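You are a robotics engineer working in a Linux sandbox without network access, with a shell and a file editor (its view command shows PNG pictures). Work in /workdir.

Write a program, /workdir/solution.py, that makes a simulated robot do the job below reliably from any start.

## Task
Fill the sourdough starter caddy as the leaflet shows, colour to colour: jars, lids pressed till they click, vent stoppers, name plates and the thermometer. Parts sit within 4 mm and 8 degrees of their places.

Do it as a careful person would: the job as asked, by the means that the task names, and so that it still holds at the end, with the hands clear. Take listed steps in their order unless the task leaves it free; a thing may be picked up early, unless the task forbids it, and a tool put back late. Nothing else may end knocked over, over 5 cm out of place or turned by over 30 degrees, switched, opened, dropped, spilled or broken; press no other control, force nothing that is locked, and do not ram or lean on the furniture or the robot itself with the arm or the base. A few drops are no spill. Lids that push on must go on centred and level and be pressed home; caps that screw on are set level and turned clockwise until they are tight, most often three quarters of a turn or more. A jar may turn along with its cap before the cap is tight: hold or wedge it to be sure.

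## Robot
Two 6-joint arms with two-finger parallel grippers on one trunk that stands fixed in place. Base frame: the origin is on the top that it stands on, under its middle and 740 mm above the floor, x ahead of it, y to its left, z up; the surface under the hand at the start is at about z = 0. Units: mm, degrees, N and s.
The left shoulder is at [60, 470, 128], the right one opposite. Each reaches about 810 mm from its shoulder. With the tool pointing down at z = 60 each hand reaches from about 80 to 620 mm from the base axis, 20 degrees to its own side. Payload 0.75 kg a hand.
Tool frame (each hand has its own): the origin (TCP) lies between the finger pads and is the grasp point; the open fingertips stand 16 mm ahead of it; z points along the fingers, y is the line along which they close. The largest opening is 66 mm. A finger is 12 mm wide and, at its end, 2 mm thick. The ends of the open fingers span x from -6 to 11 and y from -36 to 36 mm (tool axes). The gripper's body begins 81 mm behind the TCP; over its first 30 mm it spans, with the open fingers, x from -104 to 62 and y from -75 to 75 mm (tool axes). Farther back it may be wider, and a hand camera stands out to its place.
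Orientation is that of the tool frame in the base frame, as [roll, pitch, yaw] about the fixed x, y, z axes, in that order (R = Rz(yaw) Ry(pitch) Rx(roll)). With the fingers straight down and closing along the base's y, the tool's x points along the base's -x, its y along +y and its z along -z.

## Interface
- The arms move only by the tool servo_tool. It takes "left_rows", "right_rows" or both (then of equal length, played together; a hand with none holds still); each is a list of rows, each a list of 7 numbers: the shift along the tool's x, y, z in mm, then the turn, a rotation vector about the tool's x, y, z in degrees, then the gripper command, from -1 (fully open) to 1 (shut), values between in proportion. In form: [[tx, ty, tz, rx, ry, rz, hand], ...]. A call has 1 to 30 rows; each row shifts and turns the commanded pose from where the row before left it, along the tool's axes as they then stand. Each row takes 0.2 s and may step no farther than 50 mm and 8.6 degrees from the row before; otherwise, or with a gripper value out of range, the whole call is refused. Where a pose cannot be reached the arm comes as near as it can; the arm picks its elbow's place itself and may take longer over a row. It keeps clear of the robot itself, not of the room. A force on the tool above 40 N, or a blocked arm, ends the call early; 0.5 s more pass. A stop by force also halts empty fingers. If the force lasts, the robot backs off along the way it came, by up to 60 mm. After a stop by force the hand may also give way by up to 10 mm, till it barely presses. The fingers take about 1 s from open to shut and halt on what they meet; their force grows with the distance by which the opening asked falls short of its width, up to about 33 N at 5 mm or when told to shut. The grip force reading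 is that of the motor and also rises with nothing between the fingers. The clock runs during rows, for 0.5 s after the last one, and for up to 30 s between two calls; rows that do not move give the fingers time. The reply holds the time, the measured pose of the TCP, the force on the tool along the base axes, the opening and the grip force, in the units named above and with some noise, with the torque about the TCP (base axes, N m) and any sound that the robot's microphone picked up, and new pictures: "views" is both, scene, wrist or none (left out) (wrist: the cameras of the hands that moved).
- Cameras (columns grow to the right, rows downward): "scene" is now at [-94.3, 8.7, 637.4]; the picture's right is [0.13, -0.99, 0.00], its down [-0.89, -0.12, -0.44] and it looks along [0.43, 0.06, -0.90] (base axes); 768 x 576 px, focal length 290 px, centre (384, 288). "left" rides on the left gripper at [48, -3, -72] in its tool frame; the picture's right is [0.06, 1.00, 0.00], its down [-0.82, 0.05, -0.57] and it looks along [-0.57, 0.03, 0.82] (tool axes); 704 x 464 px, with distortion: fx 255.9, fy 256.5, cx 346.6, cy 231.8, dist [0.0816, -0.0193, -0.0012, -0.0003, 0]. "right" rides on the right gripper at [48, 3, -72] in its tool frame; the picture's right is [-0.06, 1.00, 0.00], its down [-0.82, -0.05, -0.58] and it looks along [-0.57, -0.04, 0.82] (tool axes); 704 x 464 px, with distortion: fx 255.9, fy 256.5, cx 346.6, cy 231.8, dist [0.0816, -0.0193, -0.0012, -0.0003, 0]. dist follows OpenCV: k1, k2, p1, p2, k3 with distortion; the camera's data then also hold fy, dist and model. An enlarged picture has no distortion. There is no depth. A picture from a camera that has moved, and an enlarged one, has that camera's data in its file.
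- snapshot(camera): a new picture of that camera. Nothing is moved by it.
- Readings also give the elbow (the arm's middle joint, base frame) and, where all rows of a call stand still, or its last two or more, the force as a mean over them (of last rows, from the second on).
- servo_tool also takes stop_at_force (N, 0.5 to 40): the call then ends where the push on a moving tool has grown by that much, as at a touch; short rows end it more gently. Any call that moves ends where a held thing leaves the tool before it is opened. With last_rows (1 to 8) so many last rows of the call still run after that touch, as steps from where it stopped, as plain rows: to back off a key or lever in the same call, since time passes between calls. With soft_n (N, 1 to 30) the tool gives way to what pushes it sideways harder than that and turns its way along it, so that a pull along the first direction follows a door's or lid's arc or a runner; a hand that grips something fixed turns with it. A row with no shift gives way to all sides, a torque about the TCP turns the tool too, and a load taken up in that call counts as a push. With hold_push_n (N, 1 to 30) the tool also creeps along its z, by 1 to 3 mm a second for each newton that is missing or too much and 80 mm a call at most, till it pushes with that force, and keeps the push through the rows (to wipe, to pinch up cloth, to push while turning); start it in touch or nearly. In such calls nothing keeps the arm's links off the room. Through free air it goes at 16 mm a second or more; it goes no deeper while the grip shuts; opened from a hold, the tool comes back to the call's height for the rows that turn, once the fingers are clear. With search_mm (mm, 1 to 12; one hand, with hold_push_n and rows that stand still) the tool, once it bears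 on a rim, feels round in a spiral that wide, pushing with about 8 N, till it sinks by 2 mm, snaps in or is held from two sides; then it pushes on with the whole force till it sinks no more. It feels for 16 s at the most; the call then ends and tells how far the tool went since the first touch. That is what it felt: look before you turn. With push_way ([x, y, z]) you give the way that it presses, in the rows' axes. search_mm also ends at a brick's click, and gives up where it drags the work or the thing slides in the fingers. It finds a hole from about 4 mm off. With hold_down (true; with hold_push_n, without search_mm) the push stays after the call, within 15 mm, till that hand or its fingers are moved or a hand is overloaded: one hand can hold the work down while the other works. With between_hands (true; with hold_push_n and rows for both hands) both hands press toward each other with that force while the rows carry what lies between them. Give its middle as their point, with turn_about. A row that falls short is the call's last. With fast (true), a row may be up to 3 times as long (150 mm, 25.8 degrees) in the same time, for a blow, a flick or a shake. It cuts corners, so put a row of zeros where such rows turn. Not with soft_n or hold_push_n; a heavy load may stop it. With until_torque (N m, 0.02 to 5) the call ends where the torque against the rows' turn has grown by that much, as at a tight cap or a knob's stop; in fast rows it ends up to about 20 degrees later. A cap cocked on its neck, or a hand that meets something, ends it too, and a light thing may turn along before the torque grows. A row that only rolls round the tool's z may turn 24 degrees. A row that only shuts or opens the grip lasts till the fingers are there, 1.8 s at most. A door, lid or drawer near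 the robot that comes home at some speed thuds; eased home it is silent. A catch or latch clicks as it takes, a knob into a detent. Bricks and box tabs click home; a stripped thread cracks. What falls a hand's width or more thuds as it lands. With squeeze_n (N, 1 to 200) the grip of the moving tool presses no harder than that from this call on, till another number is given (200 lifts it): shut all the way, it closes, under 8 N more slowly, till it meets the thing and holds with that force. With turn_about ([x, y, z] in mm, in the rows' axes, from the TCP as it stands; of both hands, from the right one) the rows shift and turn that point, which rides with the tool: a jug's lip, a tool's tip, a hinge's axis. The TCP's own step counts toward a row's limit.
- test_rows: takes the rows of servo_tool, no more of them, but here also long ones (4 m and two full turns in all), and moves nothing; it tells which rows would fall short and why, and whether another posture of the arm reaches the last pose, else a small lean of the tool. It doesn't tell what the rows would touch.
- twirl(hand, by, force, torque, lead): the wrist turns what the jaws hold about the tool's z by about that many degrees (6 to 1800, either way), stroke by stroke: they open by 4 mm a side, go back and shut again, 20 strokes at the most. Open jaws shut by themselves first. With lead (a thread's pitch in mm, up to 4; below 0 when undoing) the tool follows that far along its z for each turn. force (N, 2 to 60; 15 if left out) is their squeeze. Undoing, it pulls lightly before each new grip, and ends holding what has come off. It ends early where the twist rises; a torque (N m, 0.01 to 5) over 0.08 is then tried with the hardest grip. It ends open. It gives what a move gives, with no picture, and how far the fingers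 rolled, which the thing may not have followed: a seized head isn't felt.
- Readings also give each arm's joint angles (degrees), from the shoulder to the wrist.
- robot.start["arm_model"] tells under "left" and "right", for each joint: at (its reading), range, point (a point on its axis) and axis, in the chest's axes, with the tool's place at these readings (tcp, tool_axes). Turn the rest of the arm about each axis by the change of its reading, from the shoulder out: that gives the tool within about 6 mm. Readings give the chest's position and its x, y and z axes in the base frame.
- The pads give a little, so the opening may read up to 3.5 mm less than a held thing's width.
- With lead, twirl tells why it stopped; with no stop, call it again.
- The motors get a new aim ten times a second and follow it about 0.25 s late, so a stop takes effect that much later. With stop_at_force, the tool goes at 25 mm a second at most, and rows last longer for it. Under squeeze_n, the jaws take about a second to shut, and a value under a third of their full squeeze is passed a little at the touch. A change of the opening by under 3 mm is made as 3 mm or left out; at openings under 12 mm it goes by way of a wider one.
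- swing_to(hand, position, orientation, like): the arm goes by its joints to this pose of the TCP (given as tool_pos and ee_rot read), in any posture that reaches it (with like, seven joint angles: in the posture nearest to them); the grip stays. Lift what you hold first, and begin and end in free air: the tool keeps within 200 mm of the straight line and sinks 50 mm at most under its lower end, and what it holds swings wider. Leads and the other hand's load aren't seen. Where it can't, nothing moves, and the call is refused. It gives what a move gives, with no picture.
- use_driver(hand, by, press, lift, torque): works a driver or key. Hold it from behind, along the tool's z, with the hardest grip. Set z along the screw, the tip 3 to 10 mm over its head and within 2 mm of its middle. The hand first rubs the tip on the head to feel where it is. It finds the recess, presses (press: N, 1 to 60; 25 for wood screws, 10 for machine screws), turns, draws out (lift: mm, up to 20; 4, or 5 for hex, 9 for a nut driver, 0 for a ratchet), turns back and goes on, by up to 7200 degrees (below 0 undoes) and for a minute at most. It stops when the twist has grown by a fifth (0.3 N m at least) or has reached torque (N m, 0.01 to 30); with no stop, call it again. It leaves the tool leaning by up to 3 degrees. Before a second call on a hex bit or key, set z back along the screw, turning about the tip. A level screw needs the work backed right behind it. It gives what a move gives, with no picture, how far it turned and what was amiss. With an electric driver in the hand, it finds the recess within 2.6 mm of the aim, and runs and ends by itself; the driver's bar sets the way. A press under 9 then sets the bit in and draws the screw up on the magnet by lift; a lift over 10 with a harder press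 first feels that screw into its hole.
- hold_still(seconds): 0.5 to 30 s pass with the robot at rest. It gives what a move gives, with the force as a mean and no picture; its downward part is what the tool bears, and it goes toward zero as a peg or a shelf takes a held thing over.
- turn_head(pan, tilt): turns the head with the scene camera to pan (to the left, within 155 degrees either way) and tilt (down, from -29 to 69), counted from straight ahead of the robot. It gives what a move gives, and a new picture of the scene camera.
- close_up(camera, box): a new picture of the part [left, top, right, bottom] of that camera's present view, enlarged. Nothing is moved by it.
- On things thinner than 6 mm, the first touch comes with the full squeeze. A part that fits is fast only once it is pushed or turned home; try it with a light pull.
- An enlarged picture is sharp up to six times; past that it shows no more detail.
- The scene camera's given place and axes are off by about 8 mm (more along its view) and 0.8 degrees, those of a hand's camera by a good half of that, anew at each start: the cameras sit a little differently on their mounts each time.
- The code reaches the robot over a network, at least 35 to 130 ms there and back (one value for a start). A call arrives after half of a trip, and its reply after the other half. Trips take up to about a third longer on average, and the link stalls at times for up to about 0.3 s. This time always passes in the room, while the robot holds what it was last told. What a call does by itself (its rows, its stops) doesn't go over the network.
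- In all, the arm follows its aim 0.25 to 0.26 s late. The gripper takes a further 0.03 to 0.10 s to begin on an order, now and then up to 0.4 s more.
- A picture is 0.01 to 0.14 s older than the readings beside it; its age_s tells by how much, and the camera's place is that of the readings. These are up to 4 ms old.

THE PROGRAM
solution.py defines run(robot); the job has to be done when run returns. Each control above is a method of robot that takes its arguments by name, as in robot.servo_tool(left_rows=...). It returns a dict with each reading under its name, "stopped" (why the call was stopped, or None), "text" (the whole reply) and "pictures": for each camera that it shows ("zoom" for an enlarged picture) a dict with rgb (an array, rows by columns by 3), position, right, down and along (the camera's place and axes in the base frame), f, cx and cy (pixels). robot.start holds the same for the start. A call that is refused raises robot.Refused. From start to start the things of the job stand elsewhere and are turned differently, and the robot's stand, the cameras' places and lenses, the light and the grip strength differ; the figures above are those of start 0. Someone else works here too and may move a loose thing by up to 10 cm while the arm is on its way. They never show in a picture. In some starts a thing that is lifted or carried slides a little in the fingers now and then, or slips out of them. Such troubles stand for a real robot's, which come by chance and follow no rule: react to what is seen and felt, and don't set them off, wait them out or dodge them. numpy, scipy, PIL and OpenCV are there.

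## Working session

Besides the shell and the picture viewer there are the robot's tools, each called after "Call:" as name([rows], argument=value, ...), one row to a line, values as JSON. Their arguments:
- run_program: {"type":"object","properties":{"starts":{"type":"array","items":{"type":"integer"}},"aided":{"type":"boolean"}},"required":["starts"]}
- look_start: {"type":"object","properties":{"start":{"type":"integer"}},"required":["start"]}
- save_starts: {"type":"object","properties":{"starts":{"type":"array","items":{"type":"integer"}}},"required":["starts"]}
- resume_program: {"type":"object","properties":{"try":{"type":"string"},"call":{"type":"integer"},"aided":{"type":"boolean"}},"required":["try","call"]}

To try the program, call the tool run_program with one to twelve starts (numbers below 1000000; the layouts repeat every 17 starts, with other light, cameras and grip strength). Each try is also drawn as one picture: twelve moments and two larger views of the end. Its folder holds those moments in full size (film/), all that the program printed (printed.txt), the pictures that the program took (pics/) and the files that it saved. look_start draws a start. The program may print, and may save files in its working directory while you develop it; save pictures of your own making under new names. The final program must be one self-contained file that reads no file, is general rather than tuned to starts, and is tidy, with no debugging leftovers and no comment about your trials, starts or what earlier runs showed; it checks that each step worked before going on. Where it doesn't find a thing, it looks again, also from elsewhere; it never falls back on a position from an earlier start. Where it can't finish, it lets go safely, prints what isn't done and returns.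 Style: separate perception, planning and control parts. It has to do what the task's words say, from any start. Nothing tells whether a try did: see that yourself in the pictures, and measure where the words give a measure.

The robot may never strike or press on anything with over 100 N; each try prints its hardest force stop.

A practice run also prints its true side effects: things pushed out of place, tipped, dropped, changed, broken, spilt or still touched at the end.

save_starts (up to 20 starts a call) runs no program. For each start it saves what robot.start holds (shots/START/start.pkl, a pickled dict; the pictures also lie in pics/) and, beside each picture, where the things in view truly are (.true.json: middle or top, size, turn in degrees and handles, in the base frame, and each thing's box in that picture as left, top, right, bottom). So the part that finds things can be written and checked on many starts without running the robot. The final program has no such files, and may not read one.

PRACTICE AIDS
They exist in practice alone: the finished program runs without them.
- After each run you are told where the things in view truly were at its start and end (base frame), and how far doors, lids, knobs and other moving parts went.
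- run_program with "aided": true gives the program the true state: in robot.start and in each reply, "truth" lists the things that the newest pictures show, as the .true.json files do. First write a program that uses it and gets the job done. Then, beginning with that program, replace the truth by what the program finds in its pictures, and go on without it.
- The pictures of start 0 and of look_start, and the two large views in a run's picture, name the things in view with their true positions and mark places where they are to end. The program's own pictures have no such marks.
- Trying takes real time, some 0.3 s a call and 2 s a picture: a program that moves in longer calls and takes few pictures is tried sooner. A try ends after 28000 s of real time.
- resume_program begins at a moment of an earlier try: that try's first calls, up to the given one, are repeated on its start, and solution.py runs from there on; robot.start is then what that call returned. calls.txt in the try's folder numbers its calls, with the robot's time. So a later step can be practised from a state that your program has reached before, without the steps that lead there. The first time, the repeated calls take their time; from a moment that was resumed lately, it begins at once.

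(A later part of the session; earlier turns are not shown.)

Call:
run_program(starts=[183,186,189,192,193,194,196,197,199,201,217,220])

```text
start 183: the program ran to its end; ended at 970 s after 886 calls; force stops 0; side effects: none; picture: runs/029_start183/film.png
truly, at the start (base frame, mm): starter caddy middle [323.0, -118.0, 32.0], turned -90.0 degrees; rye starter jar middle [430.0, 392.0, 44.0], turned -163.0 degrees; vent stopper middle [221.0, -290.0, 13.0], turned 45.0 degrees; rye name plate middle [209.0, 163.0, 28.0], turned -84.0 degrees; wheat starter jar middle [407.0, 224.0, 49.0], turned -158.0 degrees; vent stopper middle [174.0, -160.0, 13.0], turned 159.0 degrees; wheat name plate middle [253.0, 268.0, 28.0], turned -84.0 degrees; spelt starter jar middle [315.0, 350.0, 49.0], turned -172.0 degrees; vent stopper middle [406.0, -325.0, 23.0], turned -177.0 degrees; spelt name plate middle [198.0, 262.0, 28.0], turned -84.0 degrees; barley starter jar middle [498.0, -36.0, 39.0], turned -134.0 degrees; vent stopper middle [217.0, -371.0, 23.0], turned -175.0 degrees; barley name plate middle [264.0, 169.0, 28.0], turned -84.0 degrees; dial thermometer middle [310.0, -321.0, 15.0], turned -75.0 degrees; red jar lid middle [378.0, -568.0, 19.0], turned 126.0 degrees; yellow jar lid middle [553.0, -328.0, 9.0], turned 124.0 degrees
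truly, at the end (base frame, mm): starter caddy middle [323.0, -118.0, 32.0], turned -90.0 degrees; rye starter jar middle [331.0, 1.0, 63.0], turned 46.0 degrees; vent stopper middle [331.0, -159.0, 111.0], turned -9.0 degrees; rye name plate middle [273.0, 2.0, 42.0], turned -90.0 degrees; wheat starter jar middle [331.0, -78.0, 63.0], turned -18.0 degrees; vent stopper middle [331.0, -238.0, 111.0], turned 132.0 degrees; wheat name plate middle [273.0, -79.0, 42.0], turned -90.0 degrees; spelt starter jar middle [331.0, -158.0, 63.0], turned 104.0 degrees; vent stopper middle [332.0, -78.0, 111.0], turned -146.0 degrees; spelt name plate middle [273.0, -157.0, 42.0], turned -90.0 degrees; barley starter jar middle [331.0, -238.0, 63.0], turned -15.0 degrees; vent stopper middle [331.0, 1.0, 111.0], turned 5.0 degrees; barley name plate middle [273.0, -238.0, 42.0], turned -90.0 degrees; dial thermometer middle [377.0, -118.0, 83.0], turned -139.0 degrees; red jar lid middle [331.0, 1.0, 100.0], turned -163.0 degrees; yellow jar lid middle [331.0, -78.0, 100.0], turned 160.0 degrees
The caddy is filled.

start 186: the program ran to its end; ended at 850 s after 760 calls; force stops 0; side effects: none; picture: runs/029_start186/film.png
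truly, at the start (base frame, mm): starter caddy middle [326.0, 18.0, 32.0], turned -91.0 degrees; rye starter jar middle [516.0, 267.0, 42.0], turned 149.0 degrees; vent stopper middle [399.0, -336.0, 23.0], turned -33.0 degrees; rye name plate middle [204.0, 384.0, 28.0], turned -101.0 degrees; wheat starter jar middle [497.0, 578.0, 26.0], turned -12.0 degrees; vent stopper middle [252.0, -283.0, 23.0], turned -46.0 degrees; wheat name plate middle [277.0, 472.0, 28.0], turned -101.0 degrees; spelt starter jar middle [455.0, 412.0, 49.0], turned 143.0 degrees; vent stopper middle [438.0, -393.0, 23.0], turned 71.0 degrees; spelt name plate middle [222.0, 482.0, 28.0], turned -101.0 degrees; barley starter jar middle [454.0, 118.0, 39.0], turned -81.0 degrees; vent stopper middle [547.0, -228.0, 23.0], turned -123.0 degrees; barley name plate middle [258.0, 374.0, 28.0], turned -101.0 degrees; dial thermometer middle [224.0, -327.0, 15.0], turned 71.0 degrees; red jar lid middle [474.0, -12.0, 9.0], turned -175.0 degrees; yellow jar lid middle [89.0, -139.0, 9.0], turned 132.0 degrees
truly, at the end (base frame, mm): starter caddy middle [326.0, 18.0, 32.0], turned -91.0 degrees; rye starter jar middle [336.0, 138.0, 63.0], turned 13.0 degrees; vent stopper middle [335.0, 59.0, 111.0], turned -23.0 degrees; rye name plate middle [278.0, 139.0, 42.0], turned -91.0 degrees; wheat starter jar middle [335.0, 58.0, 63.0], turned -63.0 degrees; vent stopper middle [332.0, -102.0, 111.0], turned -16.0 degrees; wheat name plate middle [276.0, 59.0, 42.0], turned -91.0 degrees; spelt starter jar middle [333.0, -22.0, 63.0], turned 82.0 degrees; vent stopper middle [337.0, 139.0, 111.0], turned -10.0 degrees; spelt name plate middle [275.0, -21.0, 42.0], turned -91.0 degrees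; barley starter jar middle [331.0, -103.0, 63.0], turned -33.0 degrees; vent stopper middle [333.0, -21.0, 111.0], turned -92.0 degrees; barley name plate middle [273.0, -101.0, 42.0], turned -91.0 degrees; dial thermometer middle [381.0, 17.0, 83.0], turned -139.0 degrees; red jar lid middle [336.0, 138.0, 100.0], turned 81.0 degrees; yellow jar lid middle [335.0, 58.0, 100.0], turned 171.0 degrees
The caddy is filled.

start 189: the program ran to its end; ended at 803 s after 759 calls; force stops 0; side effects: none; picture: runs/029_start189/film.png
truly, at the start (base frame, mm): starter caddy middle [310.0, 67.0, 32.0], turned 177.0 degrees; rye starter jar middle [486.0, 277.0, 49.0], turned -176.0 degrees; vent stopper middle [404.0, -203.0, 23.0], turned -120.0 degrees; rye name plate middle [212.0, 332.0, 28.0], turned -85.0 degrees; wheat starter jar middle [334.0, 457.0, 49.0], turned -9.0 degrees; vent stopper middle [223.0, -393.0, 23.0], turned 154.0 degrees; wheat name plate middle [258.0, 436.0, 28.0], turned -85.0 degrees; spelt starter jar middle [397.0, 192.0, 39.0], turned 171.0 degrees; vent stopper middle [188.0, -399.0, 13.0], turned 175.0 degrees; spelt name plate middle [203.0, 431.0, 28.0], turned -85.0 degrees; barley starter jar middle [549.0, 484.0, 39.0], turned 145.0 degrees; vent stopper middle [353.0, -141.0, 13.0], turned 59.0 degrees; barley name plate middle [266.0, 336.0, 28.0], turned -85.0 degrees; dial thermometer middle [197.0, -467.0, 10.0], turned 21.0 degrees; red jar lid middle [497.0, -269.0, 18.0], turned -155.0 degrees; yellow jar lid middle [637.0, -335.0, 9.0], turned 3.0 degrees
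truly, at the end (base frame, mm): starter caddy middle [310.0, 67.0, 32.0], turned 177.0 degrees; rye starter jar middle [430.0, 54.0, 63.0], turned 168.0 degrees; vent stopper middle [191.0, 66.0, 111.0], turned -96.0 degrees; rye name plate middle [433.0, 111.0, 42.0], turned 177.0 degrees; wheat starter jar middle [350.0, 57.0, 63.0], turned -63.0 degrees; vent stopper middle [350.0, 57.0, 111.0], turned -55.0 degrees; wheat name plate middle [353.0, 115.0, 42.0], turned 177.0 degrees; spelt starter jar middle [270.0, 61.0, 63.0], turned 177.0 degrees; vent stopper middle [430.0, 54.0, 111.0], turned 62.0 degrees; spelt name plate middle [272.0, 119.0, 42.0], turned 177.0 degrees; barley starter jar middle [190.0, 66.0, 63.0], turned 72.0 degrees; vent stopper middle [270.0, 60.0, 111.0], turned 76.0 degrees; barley name plate middle [193.0, 123.0, 42.0], turned 177.0 degrees; dial thermometer middle [308.0, 11.0, 83.0], turned -122.0 degrees; red jar lid middle [430.0, 54.0, 100.0], turned -70.0 degrees; yellow jar lid middle [350.0, 57.0, 100.0], turned 31.0 degrees
The caddy is filled.

start 192: the program ran to its end; ended at 973 s after 825 calls; force stops 0; side effects: none; picture: runs/029_start192/film.png
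truly, at the start (base frame, mm): starter caddy middle [235.0, 135.0, 32.0], turned 162.0 degrees; rye starter jar middle [401.0, 587.0, 49.0], turned -177.0 degrees; vent stopper middle [550.0, -5.0, 13.0], turned 7.0 degrees; rye name plate middle [281.0, 408.0, 28.0], turned -86.0 degrees; wheat starter jar middle [626.0, 510.0, 39.0], turned -36.0 degrees; vent stopper middle [295.0, -222.0, 23.0], turned 35.0 degrees; wheat name plate middle [329.0, 511.0, 28.0], turned -86.0 degrees; spelt starter jar middle [483.0, 264.0, 39.0], turned -155.0 degrees; vent stopper middle [221.0, -362.0, 13.0], turned 68.0 degrees; spelt name plate middle [274.0, 507.0, 28.0], turned -86.0 degrees; barley starter jar middle [395.0, 415.0, 49.0], turned 29.0 degrees; vent stopper middle [533.0, -176.0, 13.0], turned -17.0 degrees; barley name plate middle [336.0, 412.0, 28.0], turned -86.0 degrees; dial thermometer middle [250.0, -119.0, 25.0], turned 115.0 degrees; red jar lid middle [567.0, -249.0, 9.0], turned 165.0 degrees; yellow jar lid middle [370.0, -95.0, 19.0], turned -121.0 degrees
truly, at the end (base frame, mm): starter caddy middle [235.0, 135.0, 32.0], turned 162.0 degrees; rye starter jar middle [346.0, 89.0, 63.0], turned 113.0 degrees; vent stopper middle [346.0, 89.0, 111.0], turned 83.0 degrees; rye name plate middle [365.0, 144.0, 42.0], turned 162.0 degrees; wheat starter jar middle [271.0, 115.0, 63.0], turned 118.0 degrees; vent stopper middle [271.0, 115.0, 111.0], turned 87.0 degrees; wheat name plate middle [289.0, 170.0, 42.0], turned 162.0 degrees; spelt starter jar middle [195.0, 140.0, 63.0], turned 177.0 degrees; vent stopper middle [194.0, 140.0, 111.0], turned 59.0 degrees; spelt name plate middle [213.0, 194.0, 42.0], turned 162.0 degrees; barley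 starter jar middle [118.0, 165.0, 63.0], turned -10.0 degrees; vent stopper middle [118.0, 165.0, 111.0], turned 4.0 degrees; barley name plate middle [138.0, 220.0, 42.0], turned 162.0 degrees; dial thermometer middle [217.0, 83.0, 83.0], turned -139.0 degrees; red jar lid middle [346.0, 89.0, 100.0], turned -66.0 degrees; yellow jar lid middle [271.0, 115.0, 100.0], turned 163.0 degrees
While getting ready: the left arm cannot be calibrated
While placing the yellow jar: the yellow jar is not where it was
The caddy is filled.

start 193: the program ran to its end; ended at 940 s after 813 calls; force stops 0; side effects: none; picture: runs/029_start193/film.png
truly, at the start (base frame, mm): starter caddy middle [244.0, -34.0, 32.0], turned -7.0 degrees; rye starter jar middle [292.0, 199.0, 49.0], turned -169.0 degrees; vent stopper middle [443.0, -291.0, 23.0], turned -126.0 degrees; rye name plate middle [158.0, 211.0, 28.0], turned -92.0 degrees; wheat starter jar middle [393.0, 376.0, 49.0], turned -129.0 degrees; vent stopper middle [242.0, -571.0, 13.0], turned -40.0 degrees; wheat name plate middle [216.0, 310.0, 28.0], turned -92.0 degrees; spelt starter jar middle [689.0, 163.0, 39.0], turned -61.0 degrees; vent stopper middle [400.0, -361.0, 23.0], turned -161.0 degrees; spelt name plate middle [161.0, 311.0, 28.0], turned -92.0 degrees; barley starter jar middle [460.0, 27.0, 39.0], turned -100.0 degrees; vent stopper middle [370.0, -224.0, 13.0], turned -72.0 degrees; barley name plate middle [213.0, 210.0, 28.0], turned -92.0 degrees; dial thermometer middle [332.0, -381.0, 20.0], turned -179.0 degrees; red jar lid middle [403.0, -434.0, 19.0], turned 59.0 degrees; yellow jar lid middle [137.0, -244.0, 9.0], turned -21.0 degrees
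truly, at the end (base frame, mm): starter caddy middle [244.0, -34.0, 32.0], turned -7.0 degrees; rye starter jar middle [127.0, -13.0, 63.0], turned -165.0 degrees; vent stopper middle [285.0, -31.0, 111.0], turned -91.0 degrees; rye name plate middle [119.0, -70.0, 42.0], turned -7.0 degrees; wheat starter jar middle [205.0, -21.0, 63.0], turned -155.0 degrees; vent stopper middle [127.0, -13.0, 111.0], turned 73.0 degrees; wheat name plate middle [199.0, -79.0, 42.0], turned -7.0 degrees; spelt starter jar middle [284.0, -31.0, 63.0], turned 173.0 degrees; vent stopper middle [205.0, -21.0, 111.0], turned -98.0 degrees; spelt name plate middle [279.0, -88.0, 42.0], turned -7.0 degrees; barley starter jar middle [364.0, -39.0, 63.0], turned -117.0 degrees; vent stopper middle [364.0, -38.0, 111.0], turned -60.0 degrees; barley name plate middle [358.0, -98.0, 42.0], turned -7.0 degrees; dial thermometer middle [251.0, 20.0, 83.0], turned -23.0 degrees; red jar lid middle [127.0, -13.0, 100.0], turned 134.0 degrees; yellow jar lid middle [205.0, -21.0, 100.0], turned -20.0 degrees
While placing the blue jar: the blue jar is not where it was
While placing the thermometer: stopped in row 1 (right hand): the held thing left the tool; the commanded pose is now the measured one
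The caddy is filled.

start 194: the program ran to its end; ended at 950 s after 774 calls; force stops 0; side effects: none; picture: runs/029_start194/film.png
truly, at the start (base frame, mm): starter caddy middle [241.0, -46.0, 32.0], turned 4.0 degrees; rye starter jar middle [116.0, 184.0, 43.0], turned 92.0 degrees; vent stopper middle [249.0, -518.0, 23.0], turned -46.0 degrees; rye name plate middle [171.0, 184.0, 28.0], turned -91.0 degrees; wheat starter jar middle [441.0, 293.0, 49.0], turned 24.0 degrees; vent stopper middle [476.0, -205.0, 13.0], turned -41.0 degrees; wheat name plate middle [228.0, 283.0, 28.0], turned -91.0 degrees; spelt starter jar middle [461.0, 42.0, 39.0], turned 40.0 degrees; vent stopper middle [453.0, -247.0, 13.0], turned 3.0 degrees; spelt name plate middle [173.0, 284.0, 28.0], turned -91.0 degrees; barley starter jar middle [377.0, 129.0, 49.0], turned -178.0 degrees; vent stopper middle [259.0, -622.0, 13.0], turned 48.0 degrees; barley name plate middle [226.0, 183.0, 28.0], turned -91.0 degrees; dial thermometer middle [222.0, -247.0, 10.0], turned 83.0 degrees; red jar lid middle [504.0, -534.0, 19.0], turned -45.0 degrees; yellow jar lid middle [379.0, -606.0, 9.0], turned 61.0 degrees
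truly, at the end (base frame, mm): starter caddy middle [241.0, -46.0, 32.0], turned 4.0 degrees; rye starter jar middle [121.0, -45.0, 63.0], turned -135.0 degrees; vent stopper middle [121.0, -46.0, 111.0], turned 56.0 degrees; rye name plate middle [125.0, -103.0, 42.0], turned 4.0 degrees; wheat starter jar middle [201.0, -40.0, 63.0], turned -74.0 degrees; vent stopper middle [281.0, -35.0, 111.0], turned -8.0 degrees; wheat name plate middle [204.0, -99.0, 42.0], turned 4.0 degrees; spelt starter jar middle [280.0, -36.0, 63.0], turned 69.0 degrees; vent stopper middle [202.0, -40.0, 111.0], turned 46.0 degrees; spelt name plate middle [285.0, -93.0, 42.0], turned 4.0 degrees; barley starter jar middle [361.0, -31.0, 63.0], turned -165.0 degrees; vent stopper middle [361.0, -30.0, 111.0], turned 131.0 degrees; barley name plate middle [364.0, -89.0, 42.0], turned 3.0 degrees; dial thermometer middle [237.0, 9.0, 83.0], turned 64.0 degrees; red jar lid middle [121.0, -45.0, 100.0], turned 42.0 degrees; yellow jar lid middle [201.0, -40.0, 100.0], turned -170.0 degrees
The caddy is filled.

start 196: the program ran to its end; ended at 996 s after 808 calls; force stops 0; side effects: none; picture: runs/029_start196/film.png
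truly, at the start (base frame, mm): starter caddy middle [218.0, 143.0, 32.0], turned -1.0 degrees; rye starter jar middle [428.0, 613.0, 44.0], turned -49.0 degrees; vent stopper middle [107.0, -75.0, 13.0], turned 150.0 degrees; rye name plate middle [189.0, 398.0, 28.0], turned -88.0 degrees; wheat starter jar middle [383.0, 491.0, 49.0], turned -106.0 degrees; vent stopper middle [264.0, -29.0, 13.0], turned -138.0 degrees; wheat name plate middle [240.0, 500.0, 28.0], turned -88.0 degrees; spelt starter jar middle [366.0, 359.0, 49.0], turned -116.0 degrees; vent stopper middle [487.0, -325.0, 13.0], turned -9.0 degrees; spelt name plate middle [185.0, 498.0, 28.0], turned -88.0 degrees; barley starter jar middle [92.0, 291.0, 39.0], turned -13.0 degrees; vent stopper middle [258.0, -256.0, 23.0], turned 42.0 degrees; barley name plate middle [244.0, 400.0, 28.0], turned -88.0 degrees; dial thermometer middle [256.0, -410.0, 10.0], turned -80.0 degrees; red jar lid middle [110.0, -321.0, 9.0], turned 178.0 degrees; yellow jar lid middle [89.0, -176.0, 9.0], turned -142.0 degrees
truly, at the end (base frame, mm): starter caddy middle [218.0, 143.0, 32.0], turned -1.0 degrees; rye starter jar middle [98.0, 154.0, 63.0], turned 134.0 degrees; vent stopper middle [338.0, 147.0, 111.0], turned 91.0 degrees; rye name plate middle [96.0, 96.0, 42.0], turned -1.0 degrees; wheat starter jar middle [179.0, 152.0, 63.0], turned -146.0 degrees; vent stopper middle [259.0, 150.0, 111.0], turned -135.0 degrees; wheat name plate middle [176.0, 94.0, 42.0], turned -1.0 degrees; spelt starter jar middle [258.0, 150.0, 63.0], turned -127.0 degrees; vent stopper middle [98.0, 154.0, 111.0], turned 36.0 degrees; spelt name plate middle [257.0, 92.0, 42.0], turned -1.0 degrees; barley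 starter jar middle [338.0, 148.0, 63.0], turned 6.0 degrees; vent stopper middle [179.0, 152.0, 111.0], turned 118.0 degrees; barley name plate middle [337.0, 90.0, 42.0], turned -1.0 degrees; dial thermometer middle [218.0, 198.0, 83.0], turned -43.0 degrees; red jar lid middle [98.0, 154.0, 100.0], turned 1.0 degrees; yellow jar lid middle [179.0, 152.0, 100.0], turned 67.0 degrees
The caddy is filled.

start 197: the program ran to its end; ended at 863 s after 790 calls; force stops 0; side effects: none; picture: runs/029_start197/film.png
truly, at the start (base frame, mm): starter caddy middle [327.0, -136.0, 32.0], turned -173.0 degrees; rye starter jar middle [438.0, 421.0, 26.0], turned -14.0 degrees; vent stopper middle [204.0, -371.0, 23.0], turned -156.0 degrees; rye name plate middle [258.0, 196.0, 28.0], turned -95.0 degrees; wheat starter jar middle [320.0, 436.0, 26.0], turned -2.0 degrees; vent stopper middle [310.0, -618.0, 13.0], turned 13.0 degrees; wheat name plate middle [322.0, 290.0, 28.0], turned -95.0 degrees; spelt starter jar middle [333.0, 41.0, 39.0], turned 111.0 degrees; vent stopper middle [494.0, -285.0, 13.0], turned 33.0 degrees; spelt name plate middle [267.0, 295.0, 28.0], turned -95.0 degrees; barley starter jar middle [519.0, 95.0, 49.0], turned 7.0 degrees; vent stopper middle [171.0, -576.0, 13.0], turned -175.0 degrees; barley name plate middle [313.0, 191.0, 28.0], turned -95.0 degrees; dial thermometer middle [144.0, -313.0, 10.0], turned -75.0 degrees; red jar lid middle [527.0, -578.0, 9.0], turned -26.0 degrees; yellow jar lid middle [210.0, -494.0, 19.0], turned -36.0 degrees
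truly, at the end (base frame, mm): starter caddy middle [328.0, -136.0, 32.0], turned -173.0 degrees; rye starter jar middle [448.0, -129.0, 63.0], turned -138.0 degrees; vent stopper middle [289.0, -148.0, 111.0], turned -133.0 degrees; rye name plate middle [440.0, -72.0, 42.0], turned -173.0 degrees; wheat starter jar middle [369.0, -139.0, 63.0], turned -77.0 degrees; vent stopper middle [369.0, -139.0, 111.0], turned 91.0 degrees; wheat name plate middle [362.0, -82.0, 42.0], turned -173.0 degrees; spelt starter jar middle [289.0, -148.0, 63.0], turned 83.0 degrees; vent stopper middle [210.0, -156.0, 111.0], turned 70.0 degrees; spelt name plate middle [283.0, -91.0, 42.0], turned -173.0 degrees; barley starter jar middle [210.0, -157.0, 63.0], turned -60.0 degrees; vent stopper middle [448.0, -129.0, 111.0], turned 18.0 degrees; barley name plate middle [203.0, -100.0, 42.0], turned -173.0 degrees; dial thermometer middle [334.0, -191.0, 83.0], turned -155.0 degrees; red jar lid middle [448.0, -129.0, 100.0], turned 96.0 degrees; yellow jar lid middle [369.0, -139.0, 100.0], turned 49.0 degrees
The caddy is filled.

start 199: the program ran to its end; ended at 832 s after 754 calls; force stops 0; side effects: none; picture: runs/029_start199/film.png
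truly, at the start (base frame, mm): starter caddy middle [330.0, 126.0, 32.0], turned -84.0 degrees; rye starter jar middle [422.0, 584.0, 49.0], turned -19.0 degrees; vent stopper middle [319.0, -199.0, 23.0], turned 159.0 degrees; rye name plate middle [195.0, 453.0, 28.0], turned -103.0 degrees; wheat starter jar middle [564.0, 454.0, 39.0], turned 122.0 degrees; vent stopper middle [401.0, -199.0, 23.0], turned 164.0 degrees; wheat name plate middle [271.0, 539.0, 28.0], turned -103.0 degrees; spelt starter jar middle [70.0, 195.0, 39.0], turned 116.0 degrees; vent stopper middle [208.0, -251.0, 23.0], turned -9.0 degrees; spelt name plate middle [217.0, 551.0, 28.0], turned -103.0 degrees; barley starter jar middle [246.0, 689.0, 26.0], turned 175.0 degrees; vent stopper middle [139.0, -202.0, 9.0], turned -105.0 degrees; barley name plate middle [249.0, 441.0, 28.0], turned -103.0 degrees; dial thermometer middle [150.0, -82.0, 10.0], turned 31.0 degrees; red jar lid middle [205.0, -394.0, 9.0], turned -13.0 degrees; yellow jar lid middle [480.0, 94.0, 9.0], turned 109.0 degrees
truly, at the end (base frame, mm): starter caddy middle [330.0, 126.0, 32.0], turned -84.0 degrees; rye starter jar middle [325.0, 247.0, 63.0], turned -82.0 degrees; vent stopper middle [352.0, 7.0, 111.0], turned 174.0 degrees; rye name plate middle [267.0, 239.0, 42.0], turned -84.0 degrees; wheat starter jar middle [334.0, 166.0, 63.0], turned 68.0 degrees; vent stopper middle [343.0, 87.0, 111.0], turned 171.0 degrees; wheat name plate middle [276.0, 160.0, 42.0], turned -84.0 degrees; spelt starter jar middle [343.0, 87.0, 63.0], turned 155.0 degrees; vent stopper middle [325.0, 247.0, 111.0], turned 37.0 degrees; spelt name plate middle [285.0, 80.0, 42.0], turned -84.0 degrees; barley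 starter jar middle [351.0, 7.0, 63.0], turned 96.0 degrees; vent stopper middle [334.0, 166.0, 111.0], turned 12.0 degrees; barley name plate middle [294.0, 1.0, 42.0], turned -84.0 degrees; dial thermometer middle [386.0, 132.0, 83.0], turned -108.0 degrees; red jar lid middle [325.0, 247.0, 100.0], turned -127.0 degrees; yellow jar lid middle [334.0, 166.0, 100.0], turned 104.0 degrees
The caddy is filled.

start 201: the program ran to its end; ended at 733 s after 690 calls; force stops 0; side effects: none; picture: runs/029_start201/film.png
truly, at the start (base frame, mm): starter caddy middle [238.0, 33.0, 32.0], turned -147.0 degrees; rye starter jar middle [121.0, 241.0, 39.0], turned -118.0 degrees; vent stopper middle [178.0, -363.0, 13.0], turned 126.0 degrees; rye name plate middle [239.0, 337.0, 28.0], turned -96.0 degrees; wheat starter jar middle [328.0, 497.0, 49.0], turned 95.0 degrees; vent stopper middle [309.0, -488.0, 13.0], turned -98.0 degrees; wheat name plate middle [304.0, 430.0, 28.0], turned -96.0 degrees; spelt starter jar middle [496.0, 390.0, 49.0], turned 9.0 degrees; vent stopper middle [403.0, -300.0, 23.0], turned -174.0 degrees; spelt name plate middle [250.0, 436.0, 28.0], turned -96.0 degrees; barley starter jar middle [527.0, 50.0, 39.0], turned -6.0 degrees; vent stopper middle [492.0, -240.0, 23.0], turned -49.0 degrees; barley name plate middle [294.0, 331.0, 28.0], turned -96.0 degrees; dial thermometer middle [374.0, -356.0, 20.0], turned 123.0 degrees; red jar lid middle [473.0, -31.0, 9.0], turned -22.0 degrees; yellow jar lid middle [137.0, -199.0, 9.0], turned 137.0 degrees
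truly, at the end (base frame, mm): starter caddy middle [238.0, 33.0, 32.0], turned -147.0 degrees; rye starter jar middle [343.0, 93.0, 63.0], turned -54.0 degrees; vent stopper middle [276.0, 48.0, 111.0], turned 16.0 degrees; rye name plate middle [311.0, 140.0, 42.0], turned -146.0 degrees; wheat starter jar middle [276.0, 48.0, 63.0], turned 68.0 degrees; vent stopper middle [343.0, 93.0, 111.0], turned -124.0 degrees; wheat name plate middle [245.0, 96.0, 42.0], turned -147.0 degrees; spelt starter jar middle [209.0, 4.0, 63.0], turned -49.0 degrees; vent stopper middle [210.0, 5.0, 111.0], turned 140.0 degrees; spelt name plate middle [178.0, 52.0, 42.0], turned -147.0 degrees; barley starter jar middle [142.0, -39.0, 63.0], turned -103.0 degrees; vent stopper middle [142.0, -40.0, 111.0], turned 6.0 degrees; barley name plate middle [111.0, 9.0, 42.0], turned -147.0 degrees; dial thermometer middle [268.0, -14.0, 83.0], turned -147.0 degrees; red jar lid middle [343.0, 93.0, 100.0], turned -133.0 degrees; yellow jar lid middle [276.0, 48.0, 100.0], turned 130.0 degrees
The caddy is filled.

start 217: the program ran to its end; ended at 899 s after 807 calls; force stops 0; side effects: none; picture: runs/029_start217/film.png
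truly, at the start (base frame, mm): starter caddy middle [323.0, -118.0, 32.0], turned -90.0 degrees; rye starter jar middle [430.0, 392.0, 44.0], turned -163.0 degrees; vent stopper middle [221.0, -290.0, 13.0], turned 45.0 degrees; rye name plate middle [209.0, 163.0, 28.0], turned -84.0 degrees; wheat starter jar middle [407.0, 224.0, 49.0], turned -158.0 degrees; vent stopper middle [174.0, -160.0, 13.0], turned 159.0 degrees; wheat name plate middle [253.0, 268.0, 28.0], turned -84.0 degrees; spelt starter jar middle [315.0, 350.0, 49.0], turned -172.0 degrees; vent stopper middle [406.0, -325.0, 23.0], turned -177.0 degrees; spelt name plate middle [198.0, 262.0, 28.0], turned -84.0 degrees; barley starter jar middle [498.0, -36.0, 39.0], turned -134.0 degrees; vent stopper middle [217.0, -371.0, 23.0], turned -175.0 degrees; barley name plate middle [264.0, 169.0, 28.0], turned -84.0 degrees; dial thermometer middle [310.0, -321.0, 15.0], turned -75.0 degrees; red jar lid middle [378.0, -568.0, 19.0], turned 126.0 degrees; yellow jar lid middle [553.0, -328.0, 9.0], turned 124.0 degrees
truly, at the end (base frame, mm): starter caddy middle [323.0, -118.0, 32.0], turned -90.0 degrees; rye starter jar middle [332.0, 2.0, 63.0], turned 48.0 degrees; vent stopper middle [332.0, -158.0, 111.0], turned 4.0 degrees; rye name plate middle [273.0, 2.0, 42.0], turned -90.0 degrees; wheat starter jar middle [331.0, -78.0, 63.0], turned 13.0 degrees; vent stopper middle [332.0, -238.0, 111.0], turned 138.0 degrees; wheat name plate middle [273.0, -79.0, 42.0], turned -90.0 degrees; spelt starter jar middle [331.0, -158.0, 63.0], turned 59.0 degrees; vent stopper middle [331.0, -78.0, 111.0], turned -150.0 degrees; spelt name plate middle [273.0, -158.0, 42.0], turned -90.0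 degrees; barley starter jar middle [331.0, -238.0, 63.0], turned -40.0 degrees; vent stopper middle [332.0, 2.0, 111.0], turned 66.0 degrees; barley name plate middle [273.0, -238.0, 42.0], turned -90.0 degrees; dial thermometer middle [378.0, -119.0, 83.0], turned -139.0 degrees; red jar lid middle [332.0, 2.0, 100.0], turned -157.0 degrees; yellow jar lid middle [331.0, -78.0, 100.0], turned 163.0 degrees
While placing the blue jar: the blue jar is not where it was
The caddy is filled.

start 220: the program ran to its end; ended at 898 s after 755 calls; force stops 0; side effects: none; picture: runs/029_start220/film.png
truly, at the start (base frame, mm): starter caddy middle [326.0, 18.0, 32.0], turned -91.0 degrees; rye starter jar middle [516.0, 267.0, 42.0], turned 149.0 degrees; vent stopper middle [399.0, -336.0, 23.0], turned -33.0 degrees; rye name plate middle [204.0, 384.0, 28.0], turned -101.0 degrees; wheat starter jar middle [497.0, 578.0, 26.0], turned -12.0 degrees; vent stopper middle [252.0, -283.0, 23.0], turned -46.0 degrees; wheat name plate middle [277.0, 472.0, 28.0], turned -101.0 degrees; spelt starter jar middle [455.0, 412.0, 49.0], turned 143.0 degrees; vent stopper middle [438.0, -393.0, 23.0], turned 71.0 degrees; spelt name plate middle [222.0, 482.0, 28.0], turned -101.0 degrees; barley starter jar middle [454.0, 118.0, 39.0], turned -81.0 degrees; vent stopper middle [547.0, -228.0, 23.0], turned -123.0 degrees; barley name plate middle [258.0, 374.0, 28.0], turned -101.0 degrees; dial thermometer middle [224.0, -327.0, 15.0], turned 71.0 degrees; red jar lid middle [474.0, -12.0, 9.0], turned -175.0 degrees; yellow jar lid middle [89.0, -139.0, 9.0], turned 132.0 degrees
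truly, at the end (base frame, mm): starter caddy middle [326.0, 18.0, 32.0], turned -91.0 degrees; rye starter jar middle [337.0, 138.0, 63.0], turned 0.0 degrees; vent stopper middle [335.0, 57.0, 111.0], turned 9.0 degrees; rye name plate middle [279.0, 139.0, 42.0], turned -91.0 degrees; wheat starter jar middle [335.0, 57.0, 63.0], turned -62.0 degrees; vent stopper middle [332.0, -103.0, 111.0], turned -38.0 degrees; wheat name plate middle [277.0, 59.0, 42.0], turned -92.0 degrees; spelt starter jar middle [333.0, -22.0, 63.0], turned 83.0 degrees; vent stopper middle [337.0, 138.0, 111.0], turned 1.0 degrees; spelt name plate middle [275.0, -22.0, 42.0], turned -91.0 degrees; barley starter jar middle [332.0, -103.0, 63.0], turned -21.0 degrees; vent stopper middle [334.0, -22.0, 111.0], turned -92.0 degrees; barley name plate middle [273.0, -101.0, 42.0], turned -91.0 degrees; dial thermometer middle [381.0, 16.0, 83.0], turned -139.0 degrees; red jar lid middle [337.0, 138.0, 100.0], turned 90.0 degrees; yellow jar lid middle [335.0, 57.0, 100.0], turned 168.0 degrees
The caddy is filled.
```

```bash
cd /workdir; grep -E 'cal |errors|fingers|survey caddy|calib' runs/029_start192/log.txt | cut -c1-220 | head -60; cat runs/029_start192/printed.txt | head -30; cat build.sh
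```

```text
20 t24 fingers 0.90 [-1.2 -2.7  6.3  0.4  0.3 -0. ]
22 t27 cal [-33.  39.  47.  -0.  93.  -1.] 0.22 82.00 [ 20.3  -2.8 -18.8   1.5   4.4   1.5]
24 t32 cal [-29.  41.  46. -17. 103. -60.] 0.37 20.00 [ -8.1   0.5 -43.5   6.    7.8   2.3]
26 t36 cal [-23.  42.  45. -30.  93. -92.] 0.19 38.00 [-31.9  40.6 -19.7   9.5   8.4   6.9]
28 t42 cal [-44.  40.  49.  13.  77. -43.] 0.29 82.00 [-9.9 11.5 -7.  -1.8  3.7  3.8]
30 t46 cal [-33.  43.  46.  -0. 119.  -1.] 0.17 2.00 [-26.2  37.3 -54.9   6.    8.7   8.9]
32 t52 cal [-41.  40.  48.  30.  91.  92.] 0.17 37.00 [-24.3  49.8  -3.6   7.6   6.    4.5]
34 t57 cal [-34.  40.  46.  13. 101.  60.] 0.11 23.00 [-27.7  44.9 -36.6   8.2   9.4   2.5]
34 t57 errors [0. 0. 0. 0. 0. 0. 0. 0. 0. 0. 0. 0. 0. 0.] []
46 t64 survey caddy 0.15 70.00 [-0.1 -2.1  0.   0.  -0.   0.7]
48 t70 cal [-33.  40.  47.  -0.  93.  -1.] 0.21 71.00 [ 11.1   3.7 -10.2   1.8   5.1   0.9]
50 t75 cal [-29.  40.  48. -17. 103. -59.] 0.27 16.00 [-56.6   9.6 -34.7  10.4   8.5  -7.3]
52 t79 cal [-23.  42.  45. -30.  92. -92.] 0.24 38.00 [-14.3  22.2 -22.1   0.6   7.1   5.4]
54 t85 cal [-44.  40.  48.  14.  77. -43.] 0.23 62.00 [-29.7 -27.4  14.3 -10.3   3.9   3.2]
56 t89 cal [-33.  43.  46.  -1. 119.  -1.] 0.00 0.00 [ -7.6 -50.5  58.1  -8.8  -8.8  -8.7]
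58 t95 cal [-41.  41.  47.  30.  92.  92.] 0.19 35.00 [-43.2   0.3 -25.5   8.4   7.6  -7.4]
60 t100 cal [-34.  41.  46.  13. 101.  60.] 0.19 26.20 [-45.9 -11.6 -34.6   5.3   7.7  -3.3]
60 t100 errors [0. 0. 0. 0. 0. 0. 0. 0. 0. 0. 0. 0. 0. 0.] []
72 t107 survey caddy 0.19 88.00 [-0.2 -0.2 -0.   0.  -0.   0.3]
74 t113 cal [-33.  39.  48.  -0.  93.  -1.] 0.21 75.00 [ 10.4  -0.2 -15.3   1.2   7.7   1.1]
76 t118 cal [-30.  42.  44. -17. 104. -60.] 0.15 15.00 [-22.9  -7.7 -30.   -6.4   8.    7.5]
78 t122 cal [-23.  42.  45. -30.  92. -92.] 0.25 40.00 [-17.6  11.6 -23.3  -4.1  15.6  11. ]
80 t127 cal [-44.  41.  47.  13.  77. -43.] 0.20 62.00 [-10.1 -22.   -0.8  -0.4  -1.6  -7.3]
82 t132 cal [-33.  43.  47.  -0. 119.  -1.] 0.00 0.00 [ -8.2 -50.4  58.6  -8.8  -8.8  -8.8]
84 t138 cal [-41.  41.  45.  30.  91.  93.] 0.12 30.00 [-11.6  61.6 -23.4  13.1  13.1   8.7]
86 t142 cal [-34.  41.  47.  13. 101.  60.] 0.10 21.00 [-64.4  14.3 -39.8   5.1  13.5 -11.7]
86 t142 errors [0. 0. 0. 0. 0. 0. 0. 0. 0. 0. 0. 0. 0. 0.] []
98 t150 survey caddy 0.18 86.00 [-0.3 -0.6 -0.  -0.  -0.   1.3]
98 t150 TROUBLE the left arm cannot be calibrated 
116 t163 fingers 0.86 [-1.2 -2.7  6.3  0.4  0.3  0. ]
118 t165 cal [-64. -10. 118.   0.  72.  -2.] 0.90 341.20 [-5.9 -0.6 -1.5 -0.5  3.4  3.4]
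120 t168 cal [-56.   3. 106. -20.  83. -53.] 0.96 311.00 [-1.5 -1.8  1.3  0.1  0.6 -0.5]
122 t171 cal [-46.  -4. 114. -35.  76. -76.] 0.92 282.00 [-0.2  0.2 -0.6  0.2  0.1  0. ]
124 t175 cal [-88. -21. 130.  16.  62. -66.] 0.88 410.00 [0.2 0.9 0.2 0.2 0.1 0.1]
126 t178 cal [-62.   6. 105.  -4. 100.  -2.] 0.94 176.00 [-0.3 -1.1  1.  -1.   0.1  0.1]
128 t182 cal [-38. -15. 124. -18.  66.  68.] 0.90 258.10 [-0.8  0.2 -0.9 -0.3  0.3  0. ]
130 t185 cal [-76.  -7. 118.  28.  75.  74.] 0.92 349.00 [ 0.2  0.1 -0.2  0.2  0.1  0.1]
132 t188 cal [-63.  -1. 110.  10.  81.  53.] 0.91 276.20 [-0.1  0.3  0.1  0.4  0.3 -0.1]
132 t188 errors [-1.1  0.3  0.   3.5 -1.5 -6.4  4.7  1.  -0.6 -0.  -0.  -0.   0.1  1.2] [0.3 0.1 0.4 0.5 1.  0.6 0.1 0.3]
144 t195 survey caddy 0.96 430.80 [-0. -0.  0.  0. -0.  0.]
150 t208 fingers 0.96 [ 2.   0.9 -3.2 -0.1 -0.1 -0. ]
152 t210 cal [75. 39. 46. -0. 94.  0.] 0.86 232.10 [  8.1 -16.3  -8.5  -1.8  -1.3   1.7]
154 t214 cal [ 77.  42.  45. -18. 105. -62.] 0.92 123.20 [ 2.3  0.8  2.   0.3 -0.2 -0.1]
156 t216 cal [ 82.  40.  48. -31.  92. -95.] 0.91 219.90 [-0.6 -1.1 -0.7 -0.1 -0.3 -0.2]
158 t220 cal [ 62.  22.  80.  13.  66. -50.] 0.80 312.00 [-0.3  0.3  0.8 -0.4  0.2 -0. ]
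160 t225 cal [ 74.  43.  47.  -2. 118.  -2.] 0.39 19.00 [-36.5 -20.6 -30.7 -10.    6.6   1.6]
162 t230 cal [ 87.  34.  60. -14.  79.  53.] 0.82 326.10 [-0.  -1.9 -1.2 -0.8  0.1 -0.2]
164 t234 cal [65. 41. 45. 29. 95. 90.] 0.90 195.80 [ 0.7 -0.1  1.   0.4 -0.3 -0.5]
166 t237 cal [ 73.  40.  49.  11. 102.  58.] 0.83 106.10 [ 0.6  0.2  0.1  0.4 -0.6 -0.2]
166 t237 errors [ -0.7  -0.2  -0.4   1.5  -1.2 -10.2   7.    1.2  -0.3  -0.1  -0.6  -0.2   0.1   1. ] [0.7 0.8 0.3 0.4 1.  0.8 0.5]
178 t243 survey caddy 0.96 431.50 [-0. -0.  0.  0. -0.  0.]
194 t263 survey caddy 0.96 430.50 [-0. -0.  0.  0. -0.  0.]
335 t426 survey caddy 0.97 207.30 [-0.1 -0.   0.   0.  -0.  -0.1]
496 t605 survey caddy 0.97 177.20 [-0.1 -0.1  0.   0.  -0.  -0. ]
645 t775 survey caddy 0.96 176.30 [-0.1 -0.   0.   0.  -0.  -0. ]
777 t916 survey caddy 0.88 88.10 [-0.3 -0.4  0.   0.  -0.  -0.1]
825 t972 survey caddy 0.85 75.90 [-0.3 -0.3  0.  -0.  -0.  -0.1]
While getting ready: the left arm cannot be calibrated
While placing the yellow jar: the yellow jar is not where it was
The caddy is filled.
#!/bin/bash
# build.sh            -> dev/sol.py (library with debug lines)
# build.sh final      -> solution.py without debug lines
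# build.sh tail.py    -> solution.py = debug build + dev/hooks.py + tail
cd /workdir
cat src/*.py > dev/sol.py; cat dev/hooks.py >> dev/sol.py
if [ "$1" = final ]; then cat src/*.py | grep -v '#dbg' > solution.py
elif [ -n "$1" ]; then cat dev/sol.py $1 > solution.py; fi
```

```bash
cd /workdir; wc -l src/*; cat src/80_job.py
```

```text
    17 src/00_head.py
   151 src/10_geometry.py
   121 src/12_robot.py
   162 src/14_things.py
   423 src/20_vision.py
   480 src/30_find.py
   312 src/40_plan.py
   254 src/60_control.py
   337 src/70_hand.py
   233 src/80_job.py
  2490 total

# ======================================================================================
# The job
# ======================================================================================

class Job:
    """Takes the steps in the leaflet's order, and takes up again whatever did not work."""

    ATTEMPTS = 12       # for each part

    def __init__(self, robot):
        self.link = Link(robot)
        self.head = Head(self.link)
        self.bench = Bench()
        self.hands = {side: Hand(Arm(self.link, side), self.bench) for side in SHOULDER}
        self.attempts = {part: 0 for part in self.bench.parts}

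    def park(self, but=None):
        for hand in self.hands.values():
            if hand is not but:
                hand.park()

    def find_furniture(self, view):
        """Finds the table and the boards, and levels the scene camera by them."""
        mats = find_mats(view, find_table(view))
        change = levelling(view, mats)
        self.head.mount = self.head.mount @ inverse(view.pose) @ change @ view.pose
        view.pose = change @ view.pose
        self.bench.table = find_table(view)
        self.bench.mats = [levelled(change @ mat.pose) for mat in mats]
        self.bench.caddy = levelled(find_caddy(view, self.bench.table).pose)

    def prepare(self):
        """Finds everything, reads the leaflet, and calibrates both arms by the caddy."""
        bench = self.bench
        for side, hand in self.hands.items():
            hand.arm.swing(PARKED[side])
            hand.parked = True
        view = self.head.look()
        self.find_furniture(view)
        anchor(bench)  #dbg
        for other in itertools.chain([view], map(self.head.look, (20, -20))):
            bench.leaflet = find_leaflet(other, bench.table).pose
            bench.colour_order = read_colour_order(other, bench.leaflet)
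            if bench.colour_order:
                break
        else:
            raise Trouble("the leaflet cannot be read")
        find_parts(view, bench)
        report(bench)  #dbg
        for hand in self.hands.values():
            hand.calibrate_camera()
            for _ in range(3):
                caddy, fitted = bench.caddy, hand.calibrate_arm()
                self.survey()
                if fitted and bench.caddy is caddy:
                    break
            else:
                raise Trouble(f"the {hand.arm.side} arm cannot be calibrated")

    def survey(self):
        """Brings the bench up to date with a view from the head."""
        self.park()
        bench, view = self.bench, self.head.look()
        in_hand = [hand.part for hand in self.hands.values()]
        fit = refit([view.around(bench.caddy[:3, 3], 200)], caddy_outline, bench.caddy,
                    [3, 3, 0.1, 0.01, 0.01, 2], bench.others())
        dbg('survey caddy', fit.support, fit.count, difference(fit.pose, bench.caddy))  #dbg
        if fit.support < 0.5 or not close_to(fit.pose, bench.caddy, 2.5, 1):
            bench.move_caddy(levelled(find_caddy(view, bench.table).pose))
        capped = [("jar", part.place) for part in bench.parts if part.kind == "lid" and part.place is not None]
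        known = {part: part.pose for part in bench.parts
                 if part.pose is not None and part not in in_hand and (part.kind, part.place) not in capped}
        marks = {part: refit_part([view.around(pose[:3, 3], 90)], bench, part, pose, [3, 3, 1, 2, 2, 3])
                 for part, pose in known.items()}
        dbg('survey', ' '.join('%s%s %.2f/%.0f' % (part.kind[0], (part.colour or '')[:1], fit.support, fit.count) for part, fit in marks.items()))  #dbg
        for part, fit in marks.items():
            if fit.refuted or (fit.support < 0.5 and part.place is None):
                part.pose = None
        find_parts(view, bench)
        for part, pose in known.items():
            unmoved = part.pose is not None and close_to(aligned(part.kind, part.pose, pose), pose, 10, 12)
            if unmoved and part.place is not None:
                part.pose = pose
            elif part.pose is not pose:
                part.place = None
        report(bench)  #dbg

    def search(self, part):
        """Looks for a part with the head turned either way, then with the hands' cameras."""
        self.survey()
        for pan in (25, -25):
            if part.pose is None:
                find_parts(self.head.look(pan), self.bench)
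        for hand, (bearing, reach) in itertools.product(self.hands.values(), ((0, 380), (30, 420), (60, 340))):
            if part.pose is None:
                self.park(but=hand)
                hand.hover(-np.sign(SHOULDER[hand.arm.side][1]) * bearing, reach, lean=15)
                hand.arm.set_grip(FULL_OPENING)
                find_parts(hand.arm.look(), self.bench)

    def open_places(self, part):
        """The places that are ready for a part."""
        if part.kind == "thermometer":
            return [0]
        bench = self.bench
        return [place for place, colour in enumerate(bench.colour_order) if part.colour in (colour, None)
                and bench.is_ready(part.kind, place) and not bench.is_filled(part.kind, place)]

    def next_task(self):
        """A part and its place; within a step the farthest to go comes first, a troublesome one last."""
        def urgency(task):
            part, place = task
            apart = 0 if part.pose is None else length((self.bench.seat(part.kind, place) - part.pose)[:2, 3])
            begun = self.attempts[part] % 4 > 0 or self.bench.is_on_caddy(part.pose)
            return -STEPS.index(part.kind), -(self.attempts[part] // 4), begun, apart

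        waiting = [part for part in self.bench.parts if part.place is None and self.attempts[part] < self.ATTEMPTS]
        return max(((part, place) for part in waiting for place in self.open_places(part)), key=urgency, default=None)

    def carry(self, part, place):
        """Brings a part to its place, or one leg nearer to it."""
        bench = self.bench
        if part.pose is None:
            self.search(part)
        if part.pose is None:
            self.attempts[part] += 3
            raise Trouble(f"the {part} is nowhere to be seen")
        models, seat = {side: hand.model for side, hand in self.hands.items()}, bench.seat(part.kind, place)
        roomy, tight = Planner(bench, models, part), Planner(bench, models, part, margin=0)
        move = roomy.next_move(seat) or tight.next_move(seat) or tight.drag_move()
        if move is None:
            self.attempts[part] += 1
            bench.doubt(part)
            raise Trouble(f"the {part} cannot be reached")
        hand = self.hands[move.side]
        self.park(but=hand)
        tool = hand.approach(part, move.take)
        if tool is not None and move.opening == 0:
            hand.drag(part, tool, move.target)
        elif tool is not None:
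            hand.take(part, tool, move.opening)
            self.deliver(hand, move.target, place)
        hand.note_setback()

    def deliver(self, hand, target, place):
        """Puts the held part into its place, or down on the way there."""
        bench, part, heard = self.bench, hand.part, self.link.clicks
        confirmed = None
        for _ in range(5):
            pose = hand.bring(target)
            if not bench.is_on_caddy(pose):
                hand.set_down(pose)
                return
            try:
                seat = hand.insert(pose, wary=bench.caddy is not confirmed)
                break
            except HoldChanged:
                target = pose
            except CaddyMoved:
                confirmed = bench.caddy
                self.survey()
                target = bench.caddy @ inverse(confirmed) @ pose if bench.is_ready(part.kind, place) else None
        else:
            raise Trouble(f"the {part} cannot be lined up with its place")
        if part.kind == "lid" and self.link.clicks == heard:
            hand.arm.press_till_click(hand.held[:3, 3])
        hand.let_go(pose)
        if close_to(pose, bench.seat(part.kind, place), 1, 1):
            if part.kind == "lid" and self.link.clicks == heard:
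                hand.press_home(seat)
            self.tick_off(hand, part, place, seat, clicked=self.link.clicks > heard)

    def tick_off(self, hand, part, place, seat, clicked):
        """Counts a part as placed if it is seen in its seat; a lid must also have clicked."""
        found = hand.inspect(part, seat)
        if found is None:       # the head camera decides
            part.place = place
            self.survey()
        elif clicked or (part.kind != "lid" and close_to(found, aligned(part.kind, seat, found), 6, 7)):
            part.place = place
        else:
            part.pose = found

    def recover(self):
        """Frees the hands, gently, and sees what has changed."""
        for hand in self.hands.values():
            hand.note_setback()
            if hand.part or not hand.parked:
                hand.withdraw()
        self.survey()

    def advance(self, part, place):
        """Does one task, with a look at the whole bench if it ends a step."""
        self.carry(part, place)
        following = self.next_task()
        if not following or following[0].kind != part.kind:
            self.survey()

    def do(self):
        ready = succeeds(self.prepare, "getting ready", 3)
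        while ready and (task := self.next_task()):
            self.attempts[task[0]] += 1
            if skip(task[0]) or practise(self, *task): continue  #dbg
            dbg('TASK', *task)  #dbg
            if not succeeds(functools.partial(self.advance, *task), f"placing the {task[0]}"):
                ready = succeeds(self.recover, "backing off", 6)
        for hand in self.hands.values():
            if hand.part:
                succeeds(hand.set_down_by_touch, "letting go", 2)
            succeeds(hand.park, "clearing the hands", 2)

    def unfinished(self):
        return [str(part) for part in self.bench.parts if part.place is None]


def succeeds(action, name, tries=1):
    """Tries an action; a picture that upsets the fitting counts as trouble, too."""
    for _ in range(tries):
        try:
            action()
            return True
        except (Trouble, ValueError, IndexError, cv2.error) as trouble:
            print(f"While {name}: {trouble}")
            dbg('TROUBLE', trouble, '' if isinstance(trouble, Trouble) else __import__('traceback').format_exc())  #dbg
    return False


def run(robot):
    robot = Spy(robot)  #dbg
    job = Job(robot)
    job.do()
    print("Not done: " + ", ".join(job.unfinished()) if job.unfinished() else "The caddy is filled.")
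```

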